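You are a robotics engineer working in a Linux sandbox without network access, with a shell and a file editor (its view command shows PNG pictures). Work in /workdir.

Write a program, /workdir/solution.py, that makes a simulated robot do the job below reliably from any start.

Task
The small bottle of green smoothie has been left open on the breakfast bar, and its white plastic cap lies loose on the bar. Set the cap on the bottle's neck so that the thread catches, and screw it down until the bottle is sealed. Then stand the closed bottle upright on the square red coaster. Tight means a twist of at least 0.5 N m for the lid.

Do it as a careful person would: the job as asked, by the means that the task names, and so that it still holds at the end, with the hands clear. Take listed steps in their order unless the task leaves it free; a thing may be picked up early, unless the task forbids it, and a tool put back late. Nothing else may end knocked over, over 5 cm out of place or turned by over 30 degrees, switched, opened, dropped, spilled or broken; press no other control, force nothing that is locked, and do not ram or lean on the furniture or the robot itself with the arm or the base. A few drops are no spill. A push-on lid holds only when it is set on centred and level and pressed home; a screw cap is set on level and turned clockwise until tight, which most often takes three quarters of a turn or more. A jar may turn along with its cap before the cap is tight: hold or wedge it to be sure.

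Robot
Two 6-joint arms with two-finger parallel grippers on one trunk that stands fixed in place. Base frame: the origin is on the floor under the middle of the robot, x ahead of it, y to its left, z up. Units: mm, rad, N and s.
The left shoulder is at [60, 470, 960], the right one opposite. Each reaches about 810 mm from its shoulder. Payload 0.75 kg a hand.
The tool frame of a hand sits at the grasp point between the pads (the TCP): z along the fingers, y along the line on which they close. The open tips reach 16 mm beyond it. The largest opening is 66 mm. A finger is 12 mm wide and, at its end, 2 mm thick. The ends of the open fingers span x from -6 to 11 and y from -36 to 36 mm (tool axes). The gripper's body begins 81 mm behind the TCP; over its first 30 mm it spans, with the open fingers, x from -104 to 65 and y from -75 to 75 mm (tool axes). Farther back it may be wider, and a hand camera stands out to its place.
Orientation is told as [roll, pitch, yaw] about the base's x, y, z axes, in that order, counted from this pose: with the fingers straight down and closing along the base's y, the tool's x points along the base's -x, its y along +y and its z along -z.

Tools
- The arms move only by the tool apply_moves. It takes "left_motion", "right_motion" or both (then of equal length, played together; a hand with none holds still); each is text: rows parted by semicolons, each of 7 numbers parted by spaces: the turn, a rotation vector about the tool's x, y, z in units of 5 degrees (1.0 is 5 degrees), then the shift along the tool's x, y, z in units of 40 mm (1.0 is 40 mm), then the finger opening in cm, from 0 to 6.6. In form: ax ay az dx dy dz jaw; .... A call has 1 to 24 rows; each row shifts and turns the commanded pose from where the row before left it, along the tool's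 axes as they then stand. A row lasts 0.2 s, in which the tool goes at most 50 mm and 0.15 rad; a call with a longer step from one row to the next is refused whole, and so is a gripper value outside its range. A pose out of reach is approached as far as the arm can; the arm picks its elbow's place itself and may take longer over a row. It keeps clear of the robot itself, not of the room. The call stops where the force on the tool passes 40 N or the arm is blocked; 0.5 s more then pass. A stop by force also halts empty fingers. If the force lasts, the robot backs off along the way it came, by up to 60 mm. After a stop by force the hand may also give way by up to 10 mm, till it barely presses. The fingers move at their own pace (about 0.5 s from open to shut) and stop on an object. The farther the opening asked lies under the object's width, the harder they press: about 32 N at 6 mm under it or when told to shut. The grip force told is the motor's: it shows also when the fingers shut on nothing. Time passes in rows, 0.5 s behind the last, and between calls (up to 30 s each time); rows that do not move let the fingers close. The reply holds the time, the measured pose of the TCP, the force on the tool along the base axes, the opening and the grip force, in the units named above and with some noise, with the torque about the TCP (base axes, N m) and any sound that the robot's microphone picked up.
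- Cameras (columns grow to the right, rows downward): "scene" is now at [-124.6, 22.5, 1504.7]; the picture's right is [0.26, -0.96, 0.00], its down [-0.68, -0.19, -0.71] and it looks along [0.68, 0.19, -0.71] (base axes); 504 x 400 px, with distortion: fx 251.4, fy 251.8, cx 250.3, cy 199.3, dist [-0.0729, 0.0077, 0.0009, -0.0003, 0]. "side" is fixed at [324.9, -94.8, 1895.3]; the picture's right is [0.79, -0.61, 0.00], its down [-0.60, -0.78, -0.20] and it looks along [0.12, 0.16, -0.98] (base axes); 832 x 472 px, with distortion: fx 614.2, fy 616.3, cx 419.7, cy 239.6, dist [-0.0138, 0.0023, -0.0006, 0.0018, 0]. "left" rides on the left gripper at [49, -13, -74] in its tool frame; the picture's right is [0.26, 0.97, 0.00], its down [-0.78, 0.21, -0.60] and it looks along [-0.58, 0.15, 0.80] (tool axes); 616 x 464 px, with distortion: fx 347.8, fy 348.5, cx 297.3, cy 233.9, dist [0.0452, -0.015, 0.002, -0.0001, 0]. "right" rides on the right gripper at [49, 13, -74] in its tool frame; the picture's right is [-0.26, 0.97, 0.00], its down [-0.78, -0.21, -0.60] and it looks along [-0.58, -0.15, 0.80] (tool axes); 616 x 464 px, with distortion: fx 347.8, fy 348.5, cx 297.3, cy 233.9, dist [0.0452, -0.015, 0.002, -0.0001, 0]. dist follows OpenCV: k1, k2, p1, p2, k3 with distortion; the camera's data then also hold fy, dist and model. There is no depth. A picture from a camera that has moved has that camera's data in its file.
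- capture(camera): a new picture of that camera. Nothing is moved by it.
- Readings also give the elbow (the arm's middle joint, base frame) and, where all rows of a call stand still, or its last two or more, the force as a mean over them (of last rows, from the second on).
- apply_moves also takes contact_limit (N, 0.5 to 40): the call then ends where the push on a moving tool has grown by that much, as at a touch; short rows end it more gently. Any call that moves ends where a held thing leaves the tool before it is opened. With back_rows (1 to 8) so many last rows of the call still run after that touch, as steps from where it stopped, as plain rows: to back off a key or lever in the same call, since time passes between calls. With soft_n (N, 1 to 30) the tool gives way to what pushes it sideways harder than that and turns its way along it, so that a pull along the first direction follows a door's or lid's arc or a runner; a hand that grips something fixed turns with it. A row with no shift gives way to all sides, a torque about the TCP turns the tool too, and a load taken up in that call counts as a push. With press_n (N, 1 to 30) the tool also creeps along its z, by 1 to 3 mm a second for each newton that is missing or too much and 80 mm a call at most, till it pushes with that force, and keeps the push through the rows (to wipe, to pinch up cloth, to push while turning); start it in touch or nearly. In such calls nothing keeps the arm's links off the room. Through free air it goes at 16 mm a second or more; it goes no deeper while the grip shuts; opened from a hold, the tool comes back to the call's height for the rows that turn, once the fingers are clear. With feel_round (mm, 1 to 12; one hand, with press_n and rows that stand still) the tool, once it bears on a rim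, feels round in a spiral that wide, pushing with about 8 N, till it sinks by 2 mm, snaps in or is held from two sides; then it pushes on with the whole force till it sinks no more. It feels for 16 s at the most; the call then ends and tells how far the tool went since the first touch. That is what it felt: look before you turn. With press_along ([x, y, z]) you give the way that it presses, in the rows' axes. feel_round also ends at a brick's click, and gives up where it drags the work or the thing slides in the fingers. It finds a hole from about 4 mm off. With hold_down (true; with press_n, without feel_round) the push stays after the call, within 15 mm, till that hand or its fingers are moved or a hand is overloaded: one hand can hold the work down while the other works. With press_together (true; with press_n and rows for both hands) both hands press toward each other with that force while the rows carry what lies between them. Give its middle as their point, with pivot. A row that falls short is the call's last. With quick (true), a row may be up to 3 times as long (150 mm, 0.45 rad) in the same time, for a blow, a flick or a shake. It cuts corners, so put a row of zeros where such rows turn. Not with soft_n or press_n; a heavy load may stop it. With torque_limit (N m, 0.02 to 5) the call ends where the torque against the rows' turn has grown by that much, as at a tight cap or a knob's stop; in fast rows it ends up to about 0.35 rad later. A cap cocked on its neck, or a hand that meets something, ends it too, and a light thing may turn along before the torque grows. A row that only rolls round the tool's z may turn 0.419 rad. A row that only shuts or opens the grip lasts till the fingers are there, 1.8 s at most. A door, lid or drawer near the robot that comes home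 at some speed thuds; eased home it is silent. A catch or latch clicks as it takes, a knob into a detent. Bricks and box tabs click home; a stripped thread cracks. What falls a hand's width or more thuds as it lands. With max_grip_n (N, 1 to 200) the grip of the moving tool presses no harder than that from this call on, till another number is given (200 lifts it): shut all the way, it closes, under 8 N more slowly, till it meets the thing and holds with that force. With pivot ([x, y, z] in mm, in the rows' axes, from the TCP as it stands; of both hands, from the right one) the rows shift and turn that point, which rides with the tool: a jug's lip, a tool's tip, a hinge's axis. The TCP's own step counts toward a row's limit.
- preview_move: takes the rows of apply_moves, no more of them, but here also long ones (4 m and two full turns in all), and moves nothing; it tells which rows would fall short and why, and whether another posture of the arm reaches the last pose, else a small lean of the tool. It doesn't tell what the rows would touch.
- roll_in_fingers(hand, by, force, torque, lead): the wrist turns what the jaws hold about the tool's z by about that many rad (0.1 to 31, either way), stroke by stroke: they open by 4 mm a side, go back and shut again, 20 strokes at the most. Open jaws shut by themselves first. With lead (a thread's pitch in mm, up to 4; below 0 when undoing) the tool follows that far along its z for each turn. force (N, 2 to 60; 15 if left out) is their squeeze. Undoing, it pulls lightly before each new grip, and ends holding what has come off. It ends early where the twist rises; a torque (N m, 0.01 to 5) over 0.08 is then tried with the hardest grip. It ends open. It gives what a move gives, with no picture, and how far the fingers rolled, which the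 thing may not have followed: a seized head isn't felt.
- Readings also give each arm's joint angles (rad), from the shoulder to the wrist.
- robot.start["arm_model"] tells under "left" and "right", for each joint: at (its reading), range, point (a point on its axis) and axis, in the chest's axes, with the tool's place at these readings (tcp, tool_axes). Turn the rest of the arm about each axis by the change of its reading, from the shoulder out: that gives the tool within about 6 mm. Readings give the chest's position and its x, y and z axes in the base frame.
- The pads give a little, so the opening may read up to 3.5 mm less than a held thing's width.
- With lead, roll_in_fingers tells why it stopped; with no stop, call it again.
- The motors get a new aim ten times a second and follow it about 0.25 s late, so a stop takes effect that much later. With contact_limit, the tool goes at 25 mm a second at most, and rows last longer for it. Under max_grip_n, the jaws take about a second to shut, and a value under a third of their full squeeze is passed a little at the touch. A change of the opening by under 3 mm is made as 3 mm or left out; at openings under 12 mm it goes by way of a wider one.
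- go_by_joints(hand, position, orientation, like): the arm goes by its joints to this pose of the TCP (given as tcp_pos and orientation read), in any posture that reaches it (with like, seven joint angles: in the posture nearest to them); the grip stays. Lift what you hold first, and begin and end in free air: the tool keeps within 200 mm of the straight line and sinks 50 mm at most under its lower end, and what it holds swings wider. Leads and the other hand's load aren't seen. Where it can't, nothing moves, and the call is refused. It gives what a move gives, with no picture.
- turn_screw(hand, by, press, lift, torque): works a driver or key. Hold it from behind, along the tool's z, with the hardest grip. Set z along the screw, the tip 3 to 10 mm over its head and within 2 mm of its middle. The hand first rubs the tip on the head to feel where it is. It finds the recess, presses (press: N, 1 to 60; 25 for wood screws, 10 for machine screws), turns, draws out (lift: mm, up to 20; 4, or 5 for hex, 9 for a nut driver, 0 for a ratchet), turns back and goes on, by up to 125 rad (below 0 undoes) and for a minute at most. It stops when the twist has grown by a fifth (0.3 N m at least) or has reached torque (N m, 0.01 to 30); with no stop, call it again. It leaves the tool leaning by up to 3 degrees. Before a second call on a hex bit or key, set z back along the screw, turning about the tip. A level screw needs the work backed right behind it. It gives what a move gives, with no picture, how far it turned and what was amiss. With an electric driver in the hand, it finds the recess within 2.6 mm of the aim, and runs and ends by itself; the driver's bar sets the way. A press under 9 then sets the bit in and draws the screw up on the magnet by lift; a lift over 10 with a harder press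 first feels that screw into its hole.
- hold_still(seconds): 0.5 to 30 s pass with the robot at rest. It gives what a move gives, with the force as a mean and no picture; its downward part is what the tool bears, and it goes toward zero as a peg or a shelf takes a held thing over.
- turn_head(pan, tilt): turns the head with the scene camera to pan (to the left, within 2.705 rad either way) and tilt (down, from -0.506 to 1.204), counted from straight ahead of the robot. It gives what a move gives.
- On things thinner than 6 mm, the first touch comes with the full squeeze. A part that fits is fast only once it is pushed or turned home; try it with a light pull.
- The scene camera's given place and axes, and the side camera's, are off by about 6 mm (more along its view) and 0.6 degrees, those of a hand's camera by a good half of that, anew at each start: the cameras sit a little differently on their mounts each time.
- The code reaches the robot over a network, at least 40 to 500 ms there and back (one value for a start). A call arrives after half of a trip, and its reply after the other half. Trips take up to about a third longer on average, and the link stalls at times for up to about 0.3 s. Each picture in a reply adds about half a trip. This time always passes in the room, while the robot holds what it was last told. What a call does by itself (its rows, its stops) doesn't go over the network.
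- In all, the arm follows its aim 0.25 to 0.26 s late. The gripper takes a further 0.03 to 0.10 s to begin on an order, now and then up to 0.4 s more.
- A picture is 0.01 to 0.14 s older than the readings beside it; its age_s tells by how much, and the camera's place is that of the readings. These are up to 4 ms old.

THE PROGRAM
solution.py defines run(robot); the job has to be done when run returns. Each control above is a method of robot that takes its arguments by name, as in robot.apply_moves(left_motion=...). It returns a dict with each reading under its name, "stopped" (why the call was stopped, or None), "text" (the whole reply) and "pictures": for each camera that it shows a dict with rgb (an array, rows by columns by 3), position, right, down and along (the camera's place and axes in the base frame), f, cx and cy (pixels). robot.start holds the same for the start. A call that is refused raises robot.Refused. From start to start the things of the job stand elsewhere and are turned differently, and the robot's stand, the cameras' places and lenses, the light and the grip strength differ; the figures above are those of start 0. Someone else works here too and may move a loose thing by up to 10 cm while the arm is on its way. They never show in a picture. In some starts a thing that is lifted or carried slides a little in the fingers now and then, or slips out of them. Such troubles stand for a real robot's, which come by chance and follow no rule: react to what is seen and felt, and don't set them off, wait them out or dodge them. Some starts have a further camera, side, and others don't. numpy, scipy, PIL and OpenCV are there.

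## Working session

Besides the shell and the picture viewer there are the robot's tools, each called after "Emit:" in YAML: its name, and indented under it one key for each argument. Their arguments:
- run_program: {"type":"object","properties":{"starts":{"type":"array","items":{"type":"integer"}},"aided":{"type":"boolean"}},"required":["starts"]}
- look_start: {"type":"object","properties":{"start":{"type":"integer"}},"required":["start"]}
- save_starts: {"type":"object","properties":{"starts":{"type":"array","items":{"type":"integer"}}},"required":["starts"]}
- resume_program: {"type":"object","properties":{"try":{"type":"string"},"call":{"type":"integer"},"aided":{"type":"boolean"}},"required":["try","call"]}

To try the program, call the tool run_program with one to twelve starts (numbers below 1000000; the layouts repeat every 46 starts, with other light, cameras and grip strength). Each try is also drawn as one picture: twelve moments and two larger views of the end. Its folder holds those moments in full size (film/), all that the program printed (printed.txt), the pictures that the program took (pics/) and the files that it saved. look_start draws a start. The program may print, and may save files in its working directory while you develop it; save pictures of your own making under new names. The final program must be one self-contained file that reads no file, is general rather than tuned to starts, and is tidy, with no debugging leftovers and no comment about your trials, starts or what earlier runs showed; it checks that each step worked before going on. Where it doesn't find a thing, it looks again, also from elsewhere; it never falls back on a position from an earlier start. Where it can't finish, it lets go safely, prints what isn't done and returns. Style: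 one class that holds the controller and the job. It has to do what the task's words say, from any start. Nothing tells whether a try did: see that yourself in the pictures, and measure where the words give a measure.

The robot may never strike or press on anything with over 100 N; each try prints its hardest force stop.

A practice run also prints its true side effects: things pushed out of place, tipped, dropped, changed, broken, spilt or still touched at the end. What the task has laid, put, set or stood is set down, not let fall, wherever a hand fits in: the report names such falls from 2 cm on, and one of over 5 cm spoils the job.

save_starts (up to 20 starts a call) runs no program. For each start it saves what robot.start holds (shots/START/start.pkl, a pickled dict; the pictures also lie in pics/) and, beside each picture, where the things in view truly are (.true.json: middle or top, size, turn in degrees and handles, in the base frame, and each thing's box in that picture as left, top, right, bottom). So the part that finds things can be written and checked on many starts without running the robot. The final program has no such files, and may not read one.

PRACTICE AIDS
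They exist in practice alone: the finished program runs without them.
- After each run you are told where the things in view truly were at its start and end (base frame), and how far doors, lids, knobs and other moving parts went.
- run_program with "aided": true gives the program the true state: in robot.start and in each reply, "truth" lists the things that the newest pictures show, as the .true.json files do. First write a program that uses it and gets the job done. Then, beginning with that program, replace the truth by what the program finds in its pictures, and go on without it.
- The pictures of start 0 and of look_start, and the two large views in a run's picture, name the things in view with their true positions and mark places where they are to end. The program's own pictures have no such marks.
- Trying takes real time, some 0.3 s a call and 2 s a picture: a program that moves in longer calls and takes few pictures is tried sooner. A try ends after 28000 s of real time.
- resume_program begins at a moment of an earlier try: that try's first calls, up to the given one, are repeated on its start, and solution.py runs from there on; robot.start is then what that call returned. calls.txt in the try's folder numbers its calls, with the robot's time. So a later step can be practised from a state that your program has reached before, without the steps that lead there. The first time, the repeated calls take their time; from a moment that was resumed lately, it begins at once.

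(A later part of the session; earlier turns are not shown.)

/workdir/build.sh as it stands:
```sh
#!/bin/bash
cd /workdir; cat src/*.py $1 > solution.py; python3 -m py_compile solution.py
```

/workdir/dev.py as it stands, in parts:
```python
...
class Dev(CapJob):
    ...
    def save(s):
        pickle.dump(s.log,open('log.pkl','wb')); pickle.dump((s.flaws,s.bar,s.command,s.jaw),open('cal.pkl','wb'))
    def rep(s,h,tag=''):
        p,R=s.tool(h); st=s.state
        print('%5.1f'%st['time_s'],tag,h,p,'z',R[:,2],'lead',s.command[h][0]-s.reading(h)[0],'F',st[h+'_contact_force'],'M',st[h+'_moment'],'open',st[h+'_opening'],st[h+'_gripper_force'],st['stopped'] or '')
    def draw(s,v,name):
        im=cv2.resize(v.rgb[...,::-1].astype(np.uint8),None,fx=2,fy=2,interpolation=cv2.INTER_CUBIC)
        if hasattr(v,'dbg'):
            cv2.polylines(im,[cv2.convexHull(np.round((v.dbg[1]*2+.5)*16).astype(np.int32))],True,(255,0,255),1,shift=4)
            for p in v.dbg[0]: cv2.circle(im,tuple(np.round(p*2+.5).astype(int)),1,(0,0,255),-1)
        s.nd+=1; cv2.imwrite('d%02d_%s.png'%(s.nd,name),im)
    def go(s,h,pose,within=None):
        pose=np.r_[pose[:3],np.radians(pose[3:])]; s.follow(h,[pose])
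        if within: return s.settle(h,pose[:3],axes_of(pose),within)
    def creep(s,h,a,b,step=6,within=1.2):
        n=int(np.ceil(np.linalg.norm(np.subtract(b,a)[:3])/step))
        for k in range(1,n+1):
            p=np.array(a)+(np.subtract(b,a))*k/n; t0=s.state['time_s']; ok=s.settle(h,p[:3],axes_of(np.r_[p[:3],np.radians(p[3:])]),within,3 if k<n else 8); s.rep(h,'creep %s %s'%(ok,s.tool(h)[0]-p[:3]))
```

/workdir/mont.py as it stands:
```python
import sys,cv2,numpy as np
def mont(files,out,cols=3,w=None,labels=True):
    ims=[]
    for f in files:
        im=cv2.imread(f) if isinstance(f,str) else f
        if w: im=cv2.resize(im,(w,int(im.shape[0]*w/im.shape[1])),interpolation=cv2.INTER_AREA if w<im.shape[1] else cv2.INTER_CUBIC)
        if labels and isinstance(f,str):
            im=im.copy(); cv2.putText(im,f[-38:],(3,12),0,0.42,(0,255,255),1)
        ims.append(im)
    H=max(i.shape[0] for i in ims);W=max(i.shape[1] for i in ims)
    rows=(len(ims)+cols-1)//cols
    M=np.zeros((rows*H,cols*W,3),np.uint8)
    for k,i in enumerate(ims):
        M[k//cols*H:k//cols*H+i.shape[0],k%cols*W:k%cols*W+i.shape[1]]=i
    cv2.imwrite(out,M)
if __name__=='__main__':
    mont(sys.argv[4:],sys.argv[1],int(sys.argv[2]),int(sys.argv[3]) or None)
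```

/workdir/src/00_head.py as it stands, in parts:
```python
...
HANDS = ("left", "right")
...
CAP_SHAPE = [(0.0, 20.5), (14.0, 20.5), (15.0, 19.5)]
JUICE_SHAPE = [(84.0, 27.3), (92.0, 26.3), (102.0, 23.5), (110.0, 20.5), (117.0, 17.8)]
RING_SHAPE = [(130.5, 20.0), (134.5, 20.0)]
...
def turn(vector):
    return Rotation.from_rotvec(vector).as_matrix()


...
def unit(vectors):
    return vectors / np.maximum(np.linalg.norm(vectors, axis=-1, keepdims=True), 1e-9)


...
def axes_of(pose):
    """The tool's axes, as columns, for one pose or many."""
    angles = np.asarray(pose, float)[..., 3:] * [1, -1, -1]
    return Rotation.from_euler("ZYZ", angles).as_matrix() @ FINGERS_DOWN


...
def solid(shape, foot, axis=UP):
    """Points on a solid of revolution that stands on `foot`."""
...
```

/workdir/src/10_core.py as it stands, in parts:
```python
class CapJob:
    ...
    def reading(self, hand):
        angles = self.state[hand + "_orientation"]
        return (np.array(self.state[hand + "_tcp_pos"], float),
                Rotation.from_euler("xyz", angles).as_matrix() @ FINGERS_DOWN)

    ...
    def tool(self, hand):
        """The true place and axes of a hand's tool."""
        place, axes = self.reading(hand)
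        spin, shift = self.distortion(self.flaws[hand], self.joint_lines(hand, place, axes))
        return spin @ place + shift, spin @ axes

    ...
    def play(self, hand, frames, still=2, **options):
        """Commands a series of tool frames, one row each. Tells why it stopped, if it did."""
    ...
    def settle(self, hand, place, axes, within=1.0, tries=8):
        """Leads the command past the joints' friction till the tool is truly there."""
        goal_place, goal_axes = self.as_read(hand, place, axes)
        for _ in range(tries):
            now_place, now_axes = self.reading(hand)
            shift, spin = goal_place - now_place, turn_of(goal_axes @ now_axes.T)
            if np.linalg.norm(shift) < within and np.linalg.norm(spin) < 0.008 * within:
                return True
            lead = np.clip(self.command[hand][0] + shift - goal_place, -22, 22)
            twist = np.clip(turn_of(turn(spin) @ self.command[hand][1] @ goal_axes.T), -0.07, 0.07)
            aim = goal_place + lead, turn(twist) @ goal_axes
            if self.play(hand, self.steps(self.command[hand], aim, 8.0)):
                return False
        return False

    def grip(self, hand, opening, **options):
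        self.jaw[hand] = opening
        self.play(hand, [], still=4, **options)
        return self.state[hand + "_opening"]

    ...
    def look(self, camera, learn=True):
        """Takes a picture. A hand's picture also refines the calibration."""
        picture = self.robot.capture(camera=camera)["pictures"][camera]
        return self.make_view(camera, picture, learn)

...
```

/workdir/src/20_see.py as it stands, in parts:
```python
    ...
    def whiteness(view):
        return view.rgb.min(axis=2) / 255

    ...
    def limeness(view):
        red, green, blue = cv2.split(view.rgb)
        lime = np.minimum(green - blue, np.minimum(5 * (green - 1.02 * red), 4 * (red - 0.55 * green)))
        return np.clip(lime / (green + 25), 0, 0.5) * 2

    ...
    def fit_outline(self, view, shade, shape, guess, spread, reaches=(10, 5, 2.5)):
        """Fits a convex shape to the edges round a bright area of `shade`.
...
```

Emit:
run_program:
  starts: [0]
  aided: true

```text
start 0: the program ran to its end; ended at 95 s after 69 calls; force stops 0; side effects: smoothie bottle is still touched; picture: runs/006_start0/film.png
truly, at the start (base frame, mm): smoothie bottle middle [438.0, -52.0, 989.0], turned -144.0 degrees; coaster middle [653.0, 87.0, 918.0], turned -14.0 degrees; spray bottle trigger middle [452.0, -382.0, 1140.0], turned to -0.0 degrees (shut 0.0, open 20.0); lid middle [480.0, 110.0, 922.0], turned 180.0 degrees; print button middle [505.0, -177.0, 951.0], slid to -0.0 (shut 0.0, open 2.0); spray bottle middle [420.0, -400.0, 1050.0], turned -150.0 degrees; date labeler middle [540.0, -203.0, 940.0], turned 180.0 degrees; disposer button middle [560.0, -340.0, 928.0], slid to -0.0 (shut 0.0, open 5.0)
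truly, at the end (base frame, mm): smoothie bottle middle [367.0, 111.0, 989.0], turned -129.0 degrees; coaster middle [653.0, 87.0, 918.0], turned -14.0 degrees; lid middle [480.0, 110.0, 922.0], turned 180.0 degrees; print button middle [505.0, -177.0, 951.0], slid to -0.0 (shut 0.0, open 2.0); date labeler middle [540.0, -203.0, 940.0], turned 180.0 degrees
truly, parts that move: spray bottle trigger turns from 0 (shut) to 20 (open) degrees: -0 at the start, -0 to -0 on the way, -0 at the end; print button slides from 0 (shut) to 2 (open) mm: -0 at the start, -0 to -0 on the way, -0 at the end; disposer button slides from 0 (shut) to 5 (open) mm: -0 at the start, -0 to -0 on the way, -0 at the end; filter faucet lever turns from 0 (shut) to 50 (open) degrees: -0 at the start, -0 to -0 on the way, -0 at the end; kitchen scale tare button slides from 0 (shut) to 2 (open) mm: -0 at the start, -0 to -0 on the way, -0 at the end

bottle [440.1  -54.92] 0.7166666666666667
 36.7  right [ 424.27 -112.66  979.81] z [ 0.25  0.92 -0.29] lead [-2.19  2.08 -6.92] F [1.8, 1.1, 6.1] M [-0.4, -0.06, -0.23] open 66.0 0.0 
bottle [439.13 -54.59] 0.5166666666666667
 39.9 creep True [-0.54  0.28 -0.15] right [ 425.65 -102.6   979.25] z [ 0.24  0.93 -0.29] lead [ 2.78  2.81 -3.31] F [-10.1, -7.4, 1.4] M [0.36, 0.01, 0.24] open 66.0 0.0 
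 44.0 creep False [-0.03  0.59  0.96] right [428.75 -92.64 980.36] z [ 0.25  0.92 -0.29] lead [-0.22  1.21 -7.24] F [2.0, 0.6, 3.9] M [-0.1, -0.06, 0.05] open 66.0 0.0 
 48.1 creep False [ 0.28  0.42 -1.38] right [431.65 -83.15 978.01] z [ 0.25  0.92 -0.29] lead [ 1.07  1.69 -0.94] F [-5.6, -5.1, 0.9] M [0.25, 0.02, 0.15] open 66.0 0.1 
 52.2 creep False [-0.22  0.43  0.42] right [433.74 -73.48 979.82] z [ 0.25  0.92 -0.3 ] lead [ 1.57  1.44 -6.01] F [-6.7, -3.4, 3.6] M [0.02, 0.01, 0.13] open 66.0 0.0 
 56.3 creep False [ 0.98  0.73 -2.84] right [437.53 -63.52 976.56] z [ 0.25  0.92 -0.3 ] lead [0.26 0.55 1.75] F [0.7, -1.7, -1.2] M [0.22, -0.07, 0.41] open 66.0 0.2 
 64.4 creep True [ 0.17  0.24 -1.03] right [439.3  -54.35 978.37] z [ 0.24  0.92 -0.29] lead [ 1.35 -0.41 -0.66] F [-2.9, -0.1, 1.9] M [-0.29, -0.03, -0.39] open 66.0 0.0 
bottle [441.23 -53.65] 0.275
 66.5 grip right [439.3  -54.45 978.38] z [ 0.25  0.92 -0.29] lead [ 1.35 -0.31 -0.66] F [0.4, 1.3, 2.9] M [-0.46, -0.1, -0.31] open 53.6 31.7 
bottle [441.42 -53.38] 0.24166666666666667
 76.5 lift right [ 438.54  -54.63 1004.02] z [ 0.25  0.92 -0.29] lead [-0.35 -1.03 12.63] F [11.8, 7.3, -5.3] M [0.09, -0.06, 0.37] open 53.6 32.2 
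bottle [439.13 -54.59] 0.0
 80.4 carried right [ 370.98  110.16 1001.93] z [-0.    0.96 -0.29] lead [-0.36  3.57  2.62] F [-10.0, -15.3, 0.1] M [-0.14, -0.09, -0.02] open 53.6 31.4 
 83.0 creep True [-0.03  0.52 -0.55] right [369.97 110.52 995.85] z [ 0.    0.96 -0.29] lead [-0.7   1.18 -0.89] F [-3.0, -2.8, 0.8] M [0.03, 0.04, -0.1] open 53.6 31.5 
 84.3 creep True [-0.32  0.11  0.74] right [369.68 110.11 991.14] z [ 0.    0.95 -0.3 ] lead [-0.37  1.06 -1.65] F [-1.3, -2.2, 1.6] M [0.02, 0.02, 0.01] open 53.6 31.8 
 88.2 creep False [-0.83 -0.66 -4.28] right [369.17 109.34 980.12] z [-0.01  0.95 -0.3 ] lead [0.94 0.1  4.36] F [2.6, 2.4, 1.0] M [0.07, 0.03, 0.43] open 53.6 31.7 
 93.5 creep True [ 0.66 -0.01 -0.5 ] right [370.66 109.99 977.9 ] z [ 0.    0.96 -0.29] lead [-1.21  0.38 -2.2 ] F [1.3, 2.2, 2.7] M [-0.21, -0.16, -0.13] open 53.6 32.0 
bottle [372.78 114.14] 0.25
```

```bash
cd /workdir; R=runs/006_start0; head -5 $R/printed.txt; python3 mont.py tmp/m.png 3 616 $R/d0{1,2,3,4,6,7}*.png $(ls $R/pics/*side.png | tail -1) $(ls $R/pics/*scene.png | tail -1); tail -3 $R/calls.txt
```

```text
left [-1.37  0.2  -0.21  2.95 -1.68  3.57] [-0.78 -2.53  0.76 -0.28 -1.88 -7.92] [-0.11  0.08  0.12] 917.6417277440561
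right [-0.5  -0.43  0.29 -0.46  0.78  2.81] [ 0.78  2.53 -1.   -1.83  1.77  2.02] [-0.21 -0.13 -0.03] 917.6417277440561
bottle [438.52 -56.79] 0.5916666666666667
bottle [440.1  -54.92] 0.7166666666666667
 36.7  right [ 424.27 -112.66  979.81] z [ 0.25  0.92 -0.29] lead [-2.19  2.08 -6.92] F [1.8, 1.1, 6.1] M [-0.4, -0.06, -0.23] open 66.0 0.0 
67 93.7 s capture
68 94.2 s capture
69 94.5 s capture
```

View /workdir/tmp/m.png

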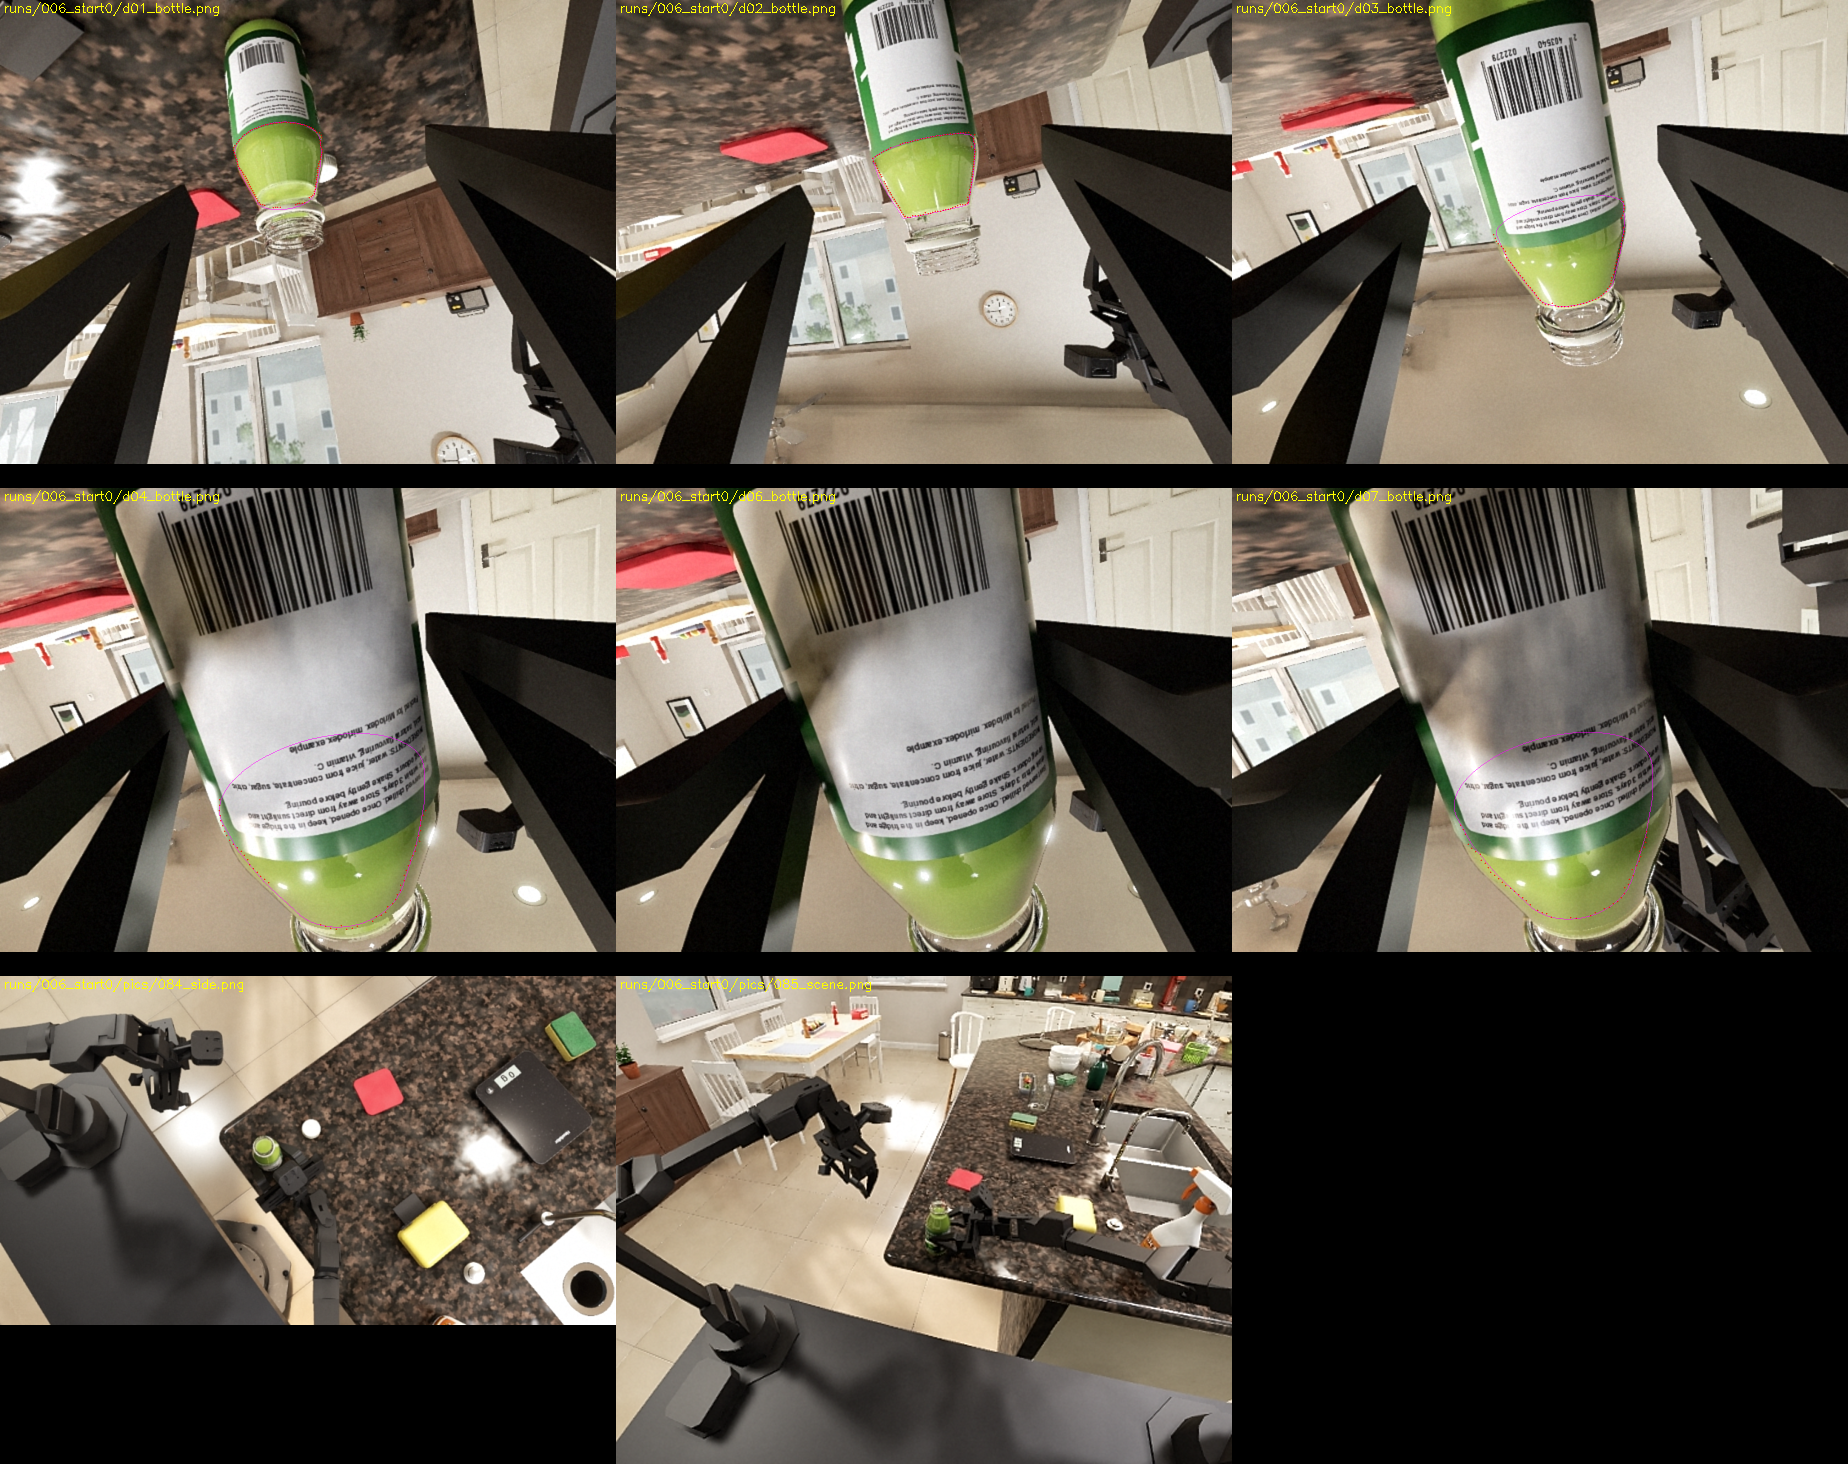

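```bash
cd /workdir; cat >> dev.py <<'E'
def resume(robot,folder,start,cal=None):
    st=pickle.load(open(f'/workdir/shots/{start}/start.pkl','rb'))
    class W:
        def __getattr__(s,k): return getattr(robot,k)
    w=W(); w.start={**st,**robot.start}
    j=Dev(w)
    j.flaws,j.bar,j.command,j.jaw=pickle.load(open(f'/workdir/runs/{folder}/cal.pkl','rb'))
    return j
E
cat > exp.py <<'E'
def run(robot):
    j=resume(robot,'006_start0',0)
    try: job(j)
    finally: j.save()
def job(j):
    c=np.array([480.,108]); hd=-40
    def cap(v,c):
        c,sh=j.fit_outline(v,j.whiteness(v),lambda x:solid(CAP_SHAPE,np.r_[x,j.bar]),c,np.array([10,10.]),(16,8,4,2.5)); print('cap',c,sh); j.draw(v,'cap'); return c
    j.go('left',[440,230,1120,-30,0,0])
    j.go('left',[470,140,1060,0,0,0]); c=cap(j.look('left',False),c)
    j.go('left',[*c,j.bar+55,0,0,0],1.5); c=cap(j.look('left',False),c)
    j.creep('left',[*c,j.bar+55,0,0,0],[*c,j.bar+19,0,0,0],9); c=cap(j.look('left',False),c)
    j.grip('left',0,max_grip_n=15); j.rep('left','grip'); c=cap(j.look('left',False),c)
    j.go('left',[*c,j.bar+100,0,0,0]); j.rep('left')
    def held(v):
        p,R=j.tool('left')
        x,sh=j.fit_outline(v,j.whiteness(v),lambda x:solid(CAP_SHAPE,p+R@x[:3],R@unit(np.r_[x[3:],-1])),np.array([0,0,19,0,0.]),np.array([3,1,3,.05,.02]),(12,6,3,2)); print('held',x,np.degrees(x[3:]),sh); j.draw(v,'held'); return x
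    x=held(j.look('left',False))
    w=j.tool('right')[0][:2]
    j.go('left',[*c,j.bar+200,0,0,0])
    for off in([-45,20],[-25,25],[0,0]):
        j.go('left',[*(w+off),j.bar+200,-20,0,0],2); v=j.look('left',False); held(v)
        b,sh=j.fit_outline(v,j.limeness(v),lambda x:solid(JUICE_SHAPE,np.r_[x,j.bar]),w,np.array([10,10.]),(12,6,3,2.5)); print('bottle',b,sh); j.draw(v,'bottle')
        b,sh=j.fit_outline(v,j.whiteness(v),lambda x:solid(RING_SHAPE,np.r_[x,j.bar]),w,np.array([10,10.]),(12,6,3,2.5)); print('ring',b,sh); j.draw(v,'ring')
    j.rep('left')
    j.play('left',[])
E
cat dev.py exp.py > tmp/x.py; ./build.sh tmp/x.py
```

```text
(no output)
```

Emit:
resume_program:
  try: "runs/006_start0"
  call: 66
  aided: true

```text
start 0: the program ran to its end; ended at 138 s after 33 calls; force stops 1, the hardest at 40 N; side effects: smoothie bottle is still touched; smoothie bottle/cap is still touched; picture: runs/007_start0/film.png
truly, at the start (base frame, mm): smoothie bottle middle [438.0, -52.0, 989.0], turned -144.0 degrees; coaster middle [653.0, 87.0, 918.0], turned -14.0 degrees; spray bottle trigger middle [452.0, -382.0, 1140.0], turned to -0.0 degrees (shut 0.0, open 20.0); lid middle [480.0, 110.0, 922.0], turned 180.0 degrees; print button middle [505.0, -177.0, 951.0], slid to -0.0 (shut 0.0, open 2.0); spray bottle middle [420.0, -400.0, 1050.0], turned -150.0 degrees; date labeler middle [540.0, -203.0, 940.0], turned 180.0 degrees; disposer button middle [560.0, -340.0, 928.0], slid to -0.0 (shut 0.0, open 5.0)
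truly, at the end (base frame, mm): smoothie bottle middle [310.0, 135.0, 990.0], turned -123.0 degrees; coaster middle [653.0, 87.0, 918.0], turned -14.0 degrees; lid middle [369.0, 111.0, 1103.0], turned 160.0 degrees; print button middle [505.0, -177.0, 951.0], slid to -0.0 (shut 0.0, open 2.0); date labeler middle [540.0, -203.0, 940.0], turned 180.0 degrees
truly, parts that move: spray bottle trigger turns from 0 (shut) to 20 (open) degrees: -0 at the start, -0 to -0 on the way, -0 at the end; print button slides from 0 (shut) to 2 (open) mm: -0 at the start, -0 to -0 on the way, -0 at the end; disposer button slides from 0 (shut) to 5 (open) mm: -0 at the start, -0 to -0 on the way, -0 at the end; filter faucet lever turns from 0 (shut) to 50 (open) degrees: -0 at the start, -0 to -0 on the way, -0 at the end; kitchen scale tare button slides from 0 (shut) to 2 (open) mm: -0 at the start, -0 to -0 on the way, -0 at the end
cap [482.04 107.53] 0.9916666666666667
cap [482.74 107.02] 0.48333333333333334
109.6 creep True [ 0.49 -0.47 -0.79] left [483.23 106.55 962.61] z [ 0. -0. -1.] lead [-0.85  0.17 16.45] F [30.2, -23.1, 5.7] M [0.12, 0.31, -0.05] open 66.0 0.0 
112.4 creep True [-0.17  0.08  0.5 ] left [482.58 107.1  954.9 ] z [-0. -0. -1.] lead [-0.42  0.11 14.73] F [27.1, -20.9, 6.5] M [0.15, 0.28, 0.0] open 66.0 0.1 
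113.9 creep True [-0.06 -0.4  -0.32] left [482.69 106.62 945.08] z [-0.  0. -1.] lead [-0.37  0.5  15.02] F [27.7, -22.2, 5.6] M [0.16, 0.3, 0.0] open 66.0 0.0 
115.5 creep True [ 0.67 -0.29  0.46] left [483.41 106.73 936.85] z [ 0. -0. -1.] lead [-1.05  0.77 14.61] F [26.0, -20.8, 4.8] M [0.12, 0.31, -0.03] open 66.0 0.0 
cap [482.68 106.82] 0.425
118.8 grip left [481.75 107.86 938.15] z [ 0. -0. -1.] lead [ 0.65 -0.33 13.31] F [-9.0, 7.7, -3.5] M [-0.24, -0.23, 0.01] open 39.5 15.4 
cap [482.79 107.7 ] 0.2916666666666667
120.4  left [ 482.18  107.4  1007.2 ] z [ 0.01 -0.01 -1.  ] lead [ 0.82  0.53 10.21] F [-10.5, 7.1, -3.1] M [-0.1, -0.29, 0.05] open 39.5 15.5 
held [-1.86  0.54 23.33 -0.   -0.  ] [-0.18 -0.01] 0.5916666666666667
held [-1.83  0.48 22.72  0.    0.  ] [0.04 0.  ] 0.5666666666666667
bottle [370.46 110.  ] 0.0
ring [373.43 114.55] 0.2
held [-1.84  0.6  22.68  0.    0.  ] [0.07 0.02] 0.5833333333333334
bottle [370.46 110.  ] 0.0
ring [370.1  112.01] 0.0
held [-2.06  0.26 22.79 -0.    0.  ] [-0.12  0.02] 0.5833333333333334
bottle [370.46 110.  ] 0.0
ring [371.38 109.81] 0.0
136.0  left [ 370.83  110.37 1117.78] z [ 0. -0. -1.] lead [ 0.77 -1.73 -3.26] F [-17.3, 18.7, -14.8] M [-0.07, 0.0, 0.0] open 39.5 15.9
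```

```bash
cd /workdir; R=runs/007_start0; cat $R/calls.txt | sed -n '64,200p' | tr '\n' ';'; python3 mont.py tmp/m.png 3 616 $R/d0{1,2,3,5,6,8}*.png $R/film/{07,09,11}*
```

```text
64 90.8 s apply_moves;65 92.1 s apply_moves;66 93.5 s apply_moves;67 95.4 s apply_moves;68 97.5 s apply_moves;69 97.7 s capture;70 99.6 s apply_moves;71 101.0 s apply_moves;72 102.3 s apply_moves;73 103.6 s apply_moves;74 105.3 s apply_moves;75 106.6 s apply_moves;76 106.8 s capture;77 108.3 s apply_moves;78 109.6 s apply_moves;79 111.1 s apply_moves;80 112.4 s apply_moves;81 113.9 s apply_moves;82 115.5 s apply_moves;83 115.7 s capture;84 118.8 s apply_moves;85 119.0 s capture;86 120.4 s apply_moves;87 120.6 s capture;88 121.7 s apply_moves;89 124.1 s apply_moves;90 128.4 s apply_moves;91 129.7 s apply_moves;92 129.9 s capture;93 131.6 s apply_moves;94 132.9 s apply_moves;95 133.1 s capture;96 134.7 s apply_moves;97 136.0 s apply_moves;98 136.2 s capture;99 137.6 s apply_moves;
```

View /workdir/tmp/m.png

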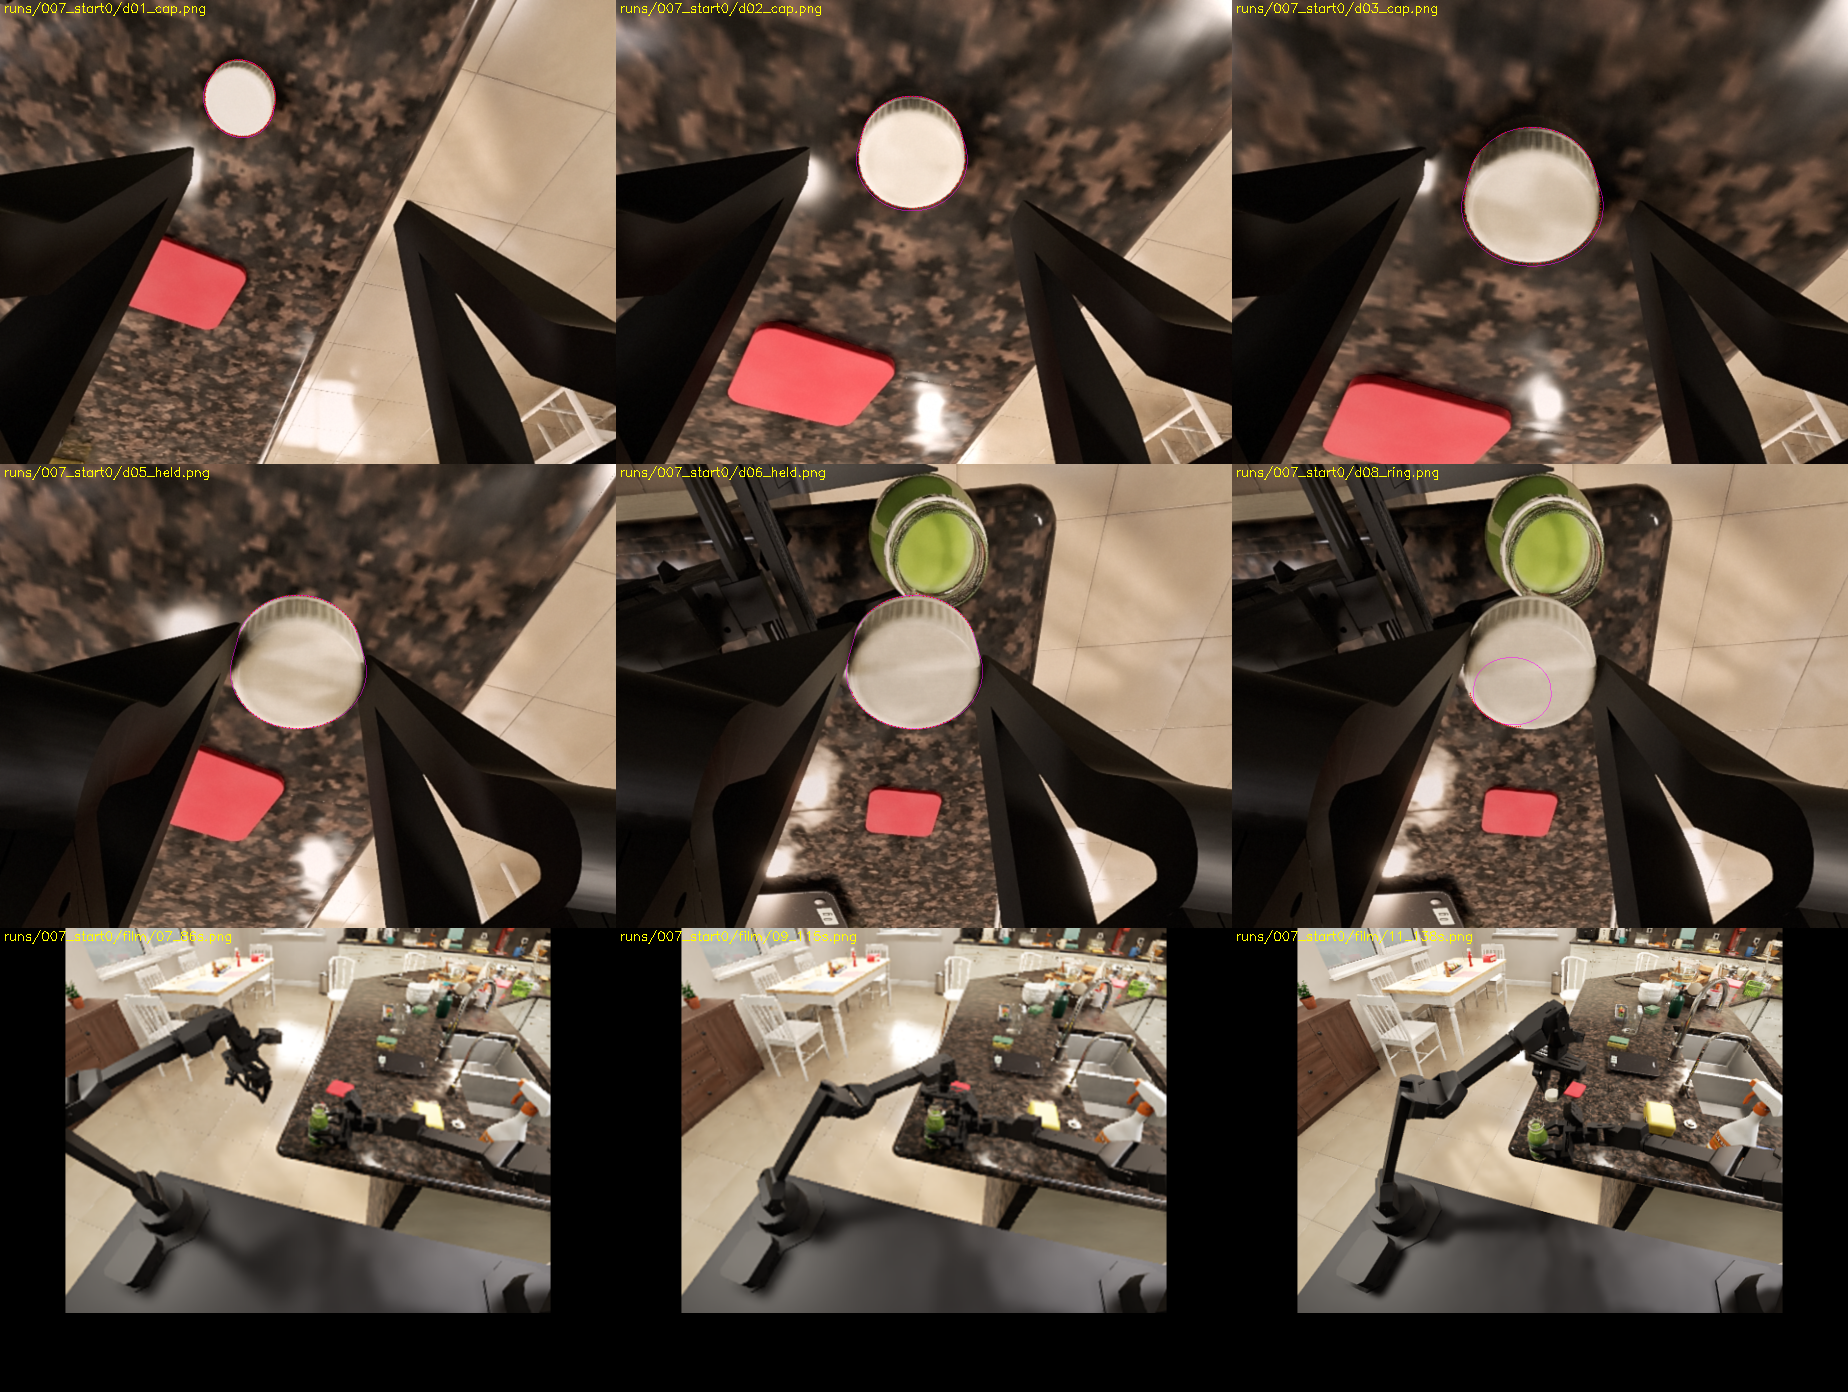

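```bash
cd /workdir; sed -i 's/^    return j$/    j.command={h:j.reading(h) for h in HANDS}\n    return j/' dev.py
python3 - <<'E'
s=open('/workdir/src/10_core.py').read()
s=s.replace("self.command[hand][0] + shift - goal_place","self.command[hand][0] + 0.7 * shift - goal_place").replace("turn(spin) @ self.command","turn(0.7 * spin) @ self.command")
open('/workdir/src/10_core.py','w').write(s)
E
cat > exp.py <<'E'
def run(robot):
    j=resume(robot,'007_start0',0)
    try: job(j)
    finally: j.save()
def held(j,v):
    p,R=j.tool('left')
    x,sh=j.fit_outline(v,j.whiteness(v),lambda x:solid(CAP_SHAPE,p+R@x[:3],R@unit(np.r_[x[3:],-1])),np.array([0,0,19,0,0.]),np.array([3,1,3,.05,.02]),(12,6,3,2)); print('held',x,np.degrees(x[3:]),sh); j.draw(v,'held'); return x
def job(j):
    w=j.tool('right')[0][:2]
    j.go('left',[460,170,1040,0,0,0]);j.go('left',[420,220,1080,0,0,0]);j.go('left',[360,200,1115,-20,0,0])
    for off,z in([-60,25],200),([-45,20],185),([-25,10],185),([0,0],200),([0,0],182):
        j.go('left',[*(w+off),j.bar+z,-20,0,0],2); v=j.look('left',False); held(j,v)
        b,sh=j.fit_outline(v,j.limeness(v),lambda x:solid(JUICE_SHAPE,np.r_[x,j.bar]),w,np.array([10,10.]),(12,6,3,2.5)); print('bottle',b,sh); j.draw(v,'bottle')
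        b,sh=j.fit_outline(v,j.whiteness(v),lambda x:solid(RING_SHAPE,np.r_[x,j.bar]),w,np.array([10,10.]),(12,6,3,2.5)); print('ring',b,sh); j.draw(v,'ring')
        j.rep('left')
    j.play('left',[])
E
cat dev.py exp.py > tmp/x.py; ./build.sh tmp/x.py
```

```text
(no output)
```

Emit:
resume_program:
  try: "runs/007_start0"
  call: 86
  aided: true

```text
start 0: the program ran to its end; ended at 145 s after 20 calls; force stops 0; side effects: smoothie bottle is still touched; smoothie bottle/cap is still touched; picture: runs/008_start0/film.png
truly, at the start (base frame, mm): smoothie bottle middle [438.0, -52.0, 989.0], turned -144.0 degrees; coaster middle [653.0, 87.0, 918.0], turned -14.0 degrees; spray bottle trigger middle [452.0, -382.0, 1140.0], turned to -0.0 degrees (shut 0.0, open 20.0); lid middle [480.0, 110.0, 922.0], turned 180.0 degrees; print button middle [505.0, -177.0, 951.0], slid to -0.0 (shut 0.0, open 2.0); spray bottle middle [420.0, -400.0, 1050.0], turned -150.0 degrees; date labeler middle [540.0, -203.0, 940.0], turned 180.0 degrees; disposer button middle [560.0, -340.0, 928.0], slid to -0.0 (shut 0.0, open 5.0)
truly, at the end (base frame, mm): smoothie bottle middle [367.0, 112.0, 989.0], turned -129.0 degrees; coaster middle [653.0, 87.0, 918.0], turned -14.0 degrees; lid middle [368.0, 112.0, 1084.0], turned 160.0 degrees; print button middle [505.0, -177.0, 951.0], slid to -0.0 (shut 0.0, open 2.0); date labeler middle [540.0, -203.0, 940.0], turned 180.0 degrees
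truly, parts that move: spray bottle trigger turns from 0 (shut) to 20 (open) degrees: -0 at the start, -0 to -0 on the way, -0 at the end; print button slides from 0 (shut) to 2 (open) mm: -0 at the start, -0 to -0 on the way, -0 at the end; disposer button slides from 0 (shut) to 5 (open) mm: -0 at the start, -0 to -0 on the way, -0 at the end; kitchen scale tare button slides from 0 (shut) to 2 (open) mm: -0 at the start, -0 to -0 on the way, -0 at the end
held [-1.84  0.32 22.83 -0.    0.  ] [-0.03  0.01] 0.5833333333333334
bottle [370.45 109.9 ] 0.0
ring [369.01 108.9 ] 0.275
128.6  left [ 308.96  134.06 1117.18] z [ 0.  0. -1.] lead [ 3.37 -0.07  0.83] F [-13.1, 15.6, -13.6] M [-0.3, -0.15, 0.02] open 39.5 15.5 
held [-2.05  0.65 23.35 -0.    0.  ] [-0.05  0.  ] 0.5833333333333334
bottle [370.45 109.9 ] 0.0
ring [368.87 112.07] 0.31666666666666665
131.9  left [ 324.91  129.75 1103.2 ] z [ 0.01 -0.   -1.  ] lead [ 3.67  0.87 -2.5 ] F [-0.6, -1.0, 4.2] M [0.21, 0.27, 0.0] open 39.5 15.6 
held [-0.68 -0.02 20.87 -0.01  0.  ] [-0.5   0.02] 0.48333333333333334
bottle [368.97 112.8 ] 0.19166666666666668
ring [372.07 105.64] 0.09166666666666666
135.1  left [ 344.71  119.58 1102.19] z [ 0.  0. -1.] lead [ 3.14 -0.03  1.79] F [-16.4, 17.5, -14.5] M [-0.3, -0.18, 0.07] open 39.5 16.1 
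held [-0.41 -0.04 20.96 -0.01  0.  ] [-0.5   0.01] 0.275
bottle [370.97 110.52] 0.475
ring [369.97 110.53] 0.48333333333333334
137.0  left [ 368.94  110.19 1116.49] z [-0.    0.01 -1.  ] lead [ 1.54 -0.27  0.92] F [-19.8, 21.0, -18.4] M [-0.28, -0.13, 0.0] open 39.5 16.2 
held [-2.21  0.38 22.93 -0.01  0.  ] [-0.33  0.02] 0.5666666666666667
bottle [370.89 110.54] 0.45
ring [370.36 110.78] 0.4166666666666667
143.0  left [ 369.95  110.34 1097.94] z [-0.01  0.   -1.  ] lead [-1.25  3.34 18.07] F [2.7, -4.6, -3.8] M [0.03, 0.04, 0.03] open 39.5 16.0
```

```bash
cd /workdir; R=runs/008_start0; tail -1 $R/calls.txt; python3 - <<'E'
import cv2,glob
from mont import mont
f=sorted(glob.glob('runs/008_start0/d*.png'))
mont([cv2.imread(f[k])[0:800,250:950] for k in(2,5,8,11,14,1)],'tmp/m.png',3,560)
E
```

```text
106 144.7 s apply_moves
```

View /workdir/tmp/m.png

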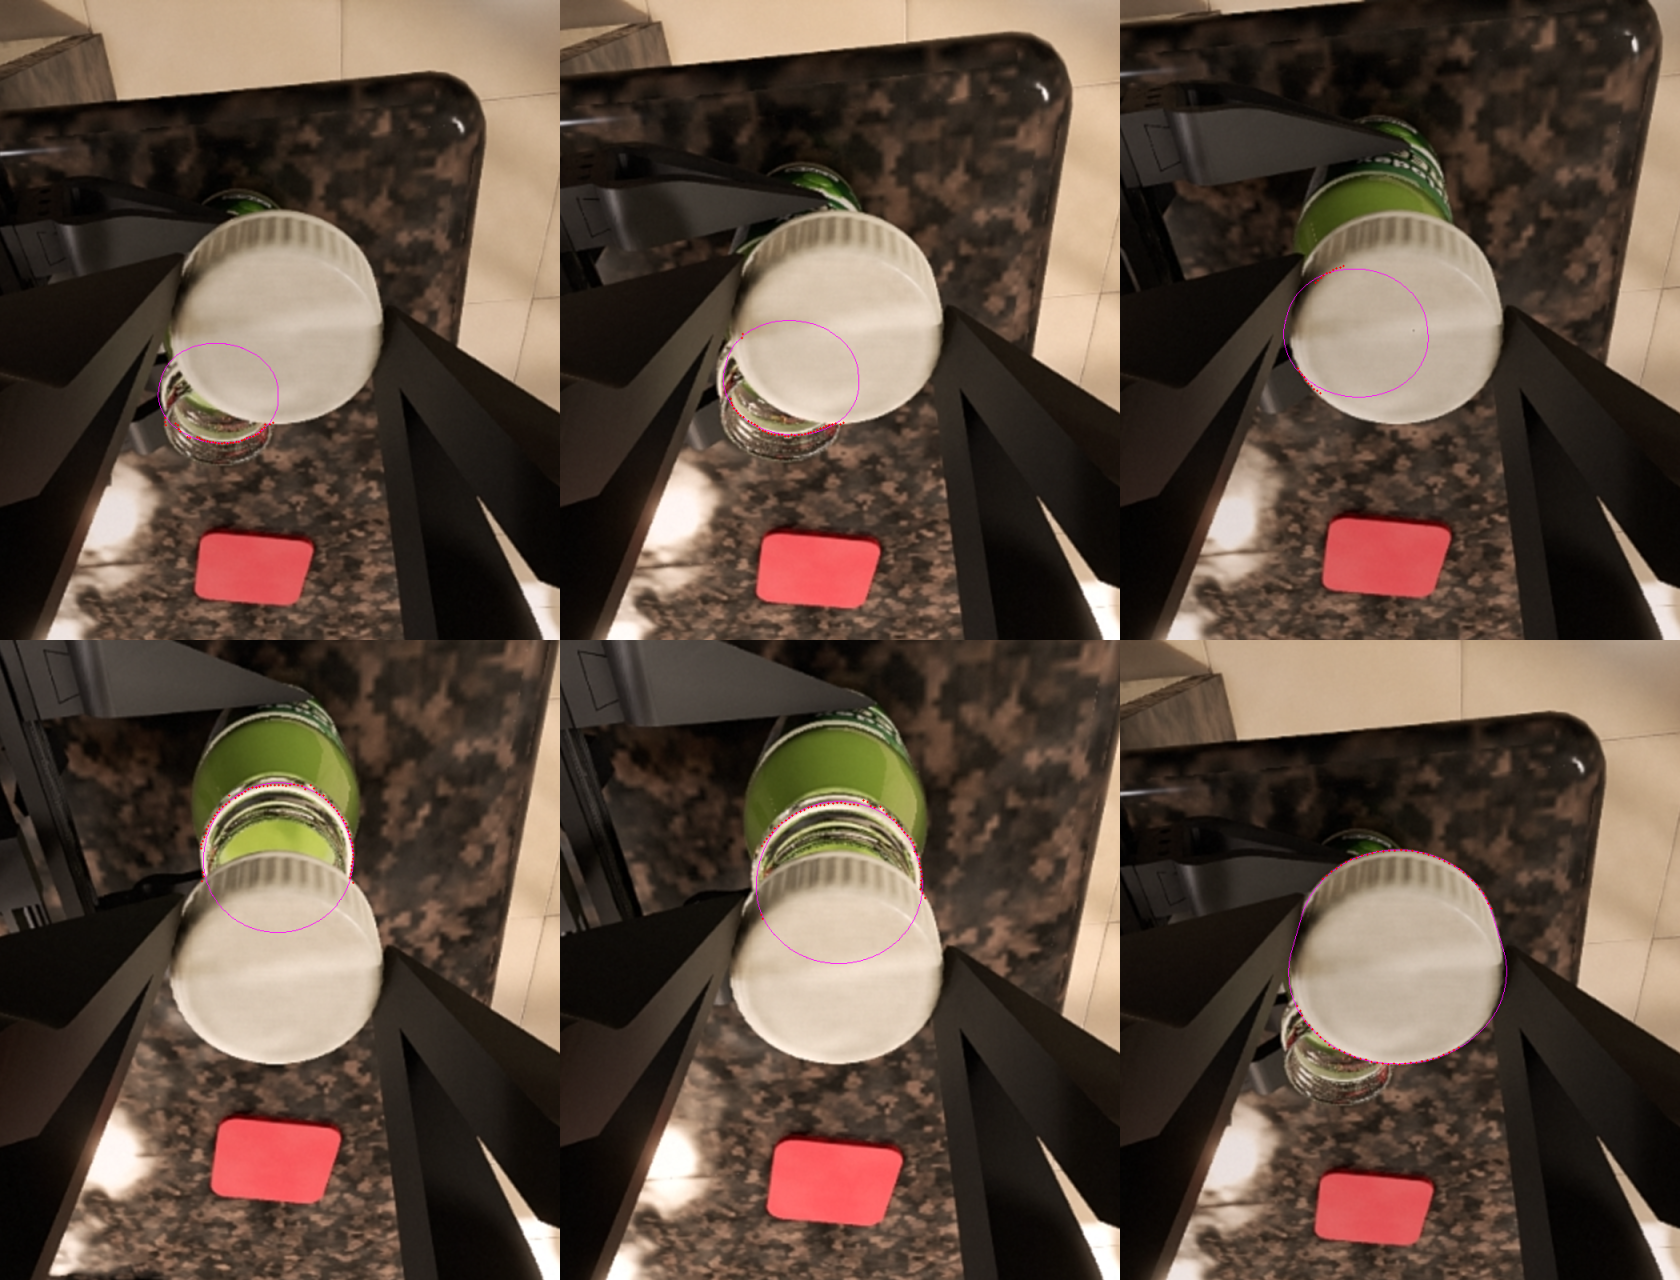

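```bash
cd /workdir; cat >> dev.py <<'E'
def truth(j,cam='left'):
    c=j.robot.capture(camera=cam); T=c['truth']; T=T['things'] if isinstance(T,dict) else T
    print('   truth',[{k:v for k,v in t.items() if k not in('box','size','name')} for t in T if t['name'] in('lid','smoothie bottle')])
E
cat > exp.py <<'E'
def run(robot):
    j=resume(robot,'008_start0',0)
    try: job(j)
    finally: j.save()
def job(j):
    p,R=j.tool('left'); w=np.array([370.0,110.5]); 
    for z in (174,169,165,162,159,156):
        j.settle('left',np.r_[w,j.bar+z],axes_of([0,0,0,np.radians(-20),0,0]),1.0,3); j.rep('left',str(z))
        if z in(165,156): truth(j)
    r=robot_call(j,'roll_in_fingers',hand='left',by=1.5,lead=3,force=15,torque=0.7); truth(j); j.rep('left')
    r=robot_call(j,'roll_in_fingers',hand='left',by=12,lead=3,force=15,torque=0.7); truth(j); j.rep('left'); j.rep('right')
def robot_call(j,name,**kw):
    j.state=getattr(j.robot,name)(**kw); print(name,kw,{k:v for k,v in j.state.items() if not k.startswith(('left_','right_','chest','head','text','truth','pict'))})
    j.command={h:j.reading(h) for h in HANDS}
E
cat dev.py exp.py > tmp/x.py; ./build.sh tmp/x.py
```

```text
(no output)
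```

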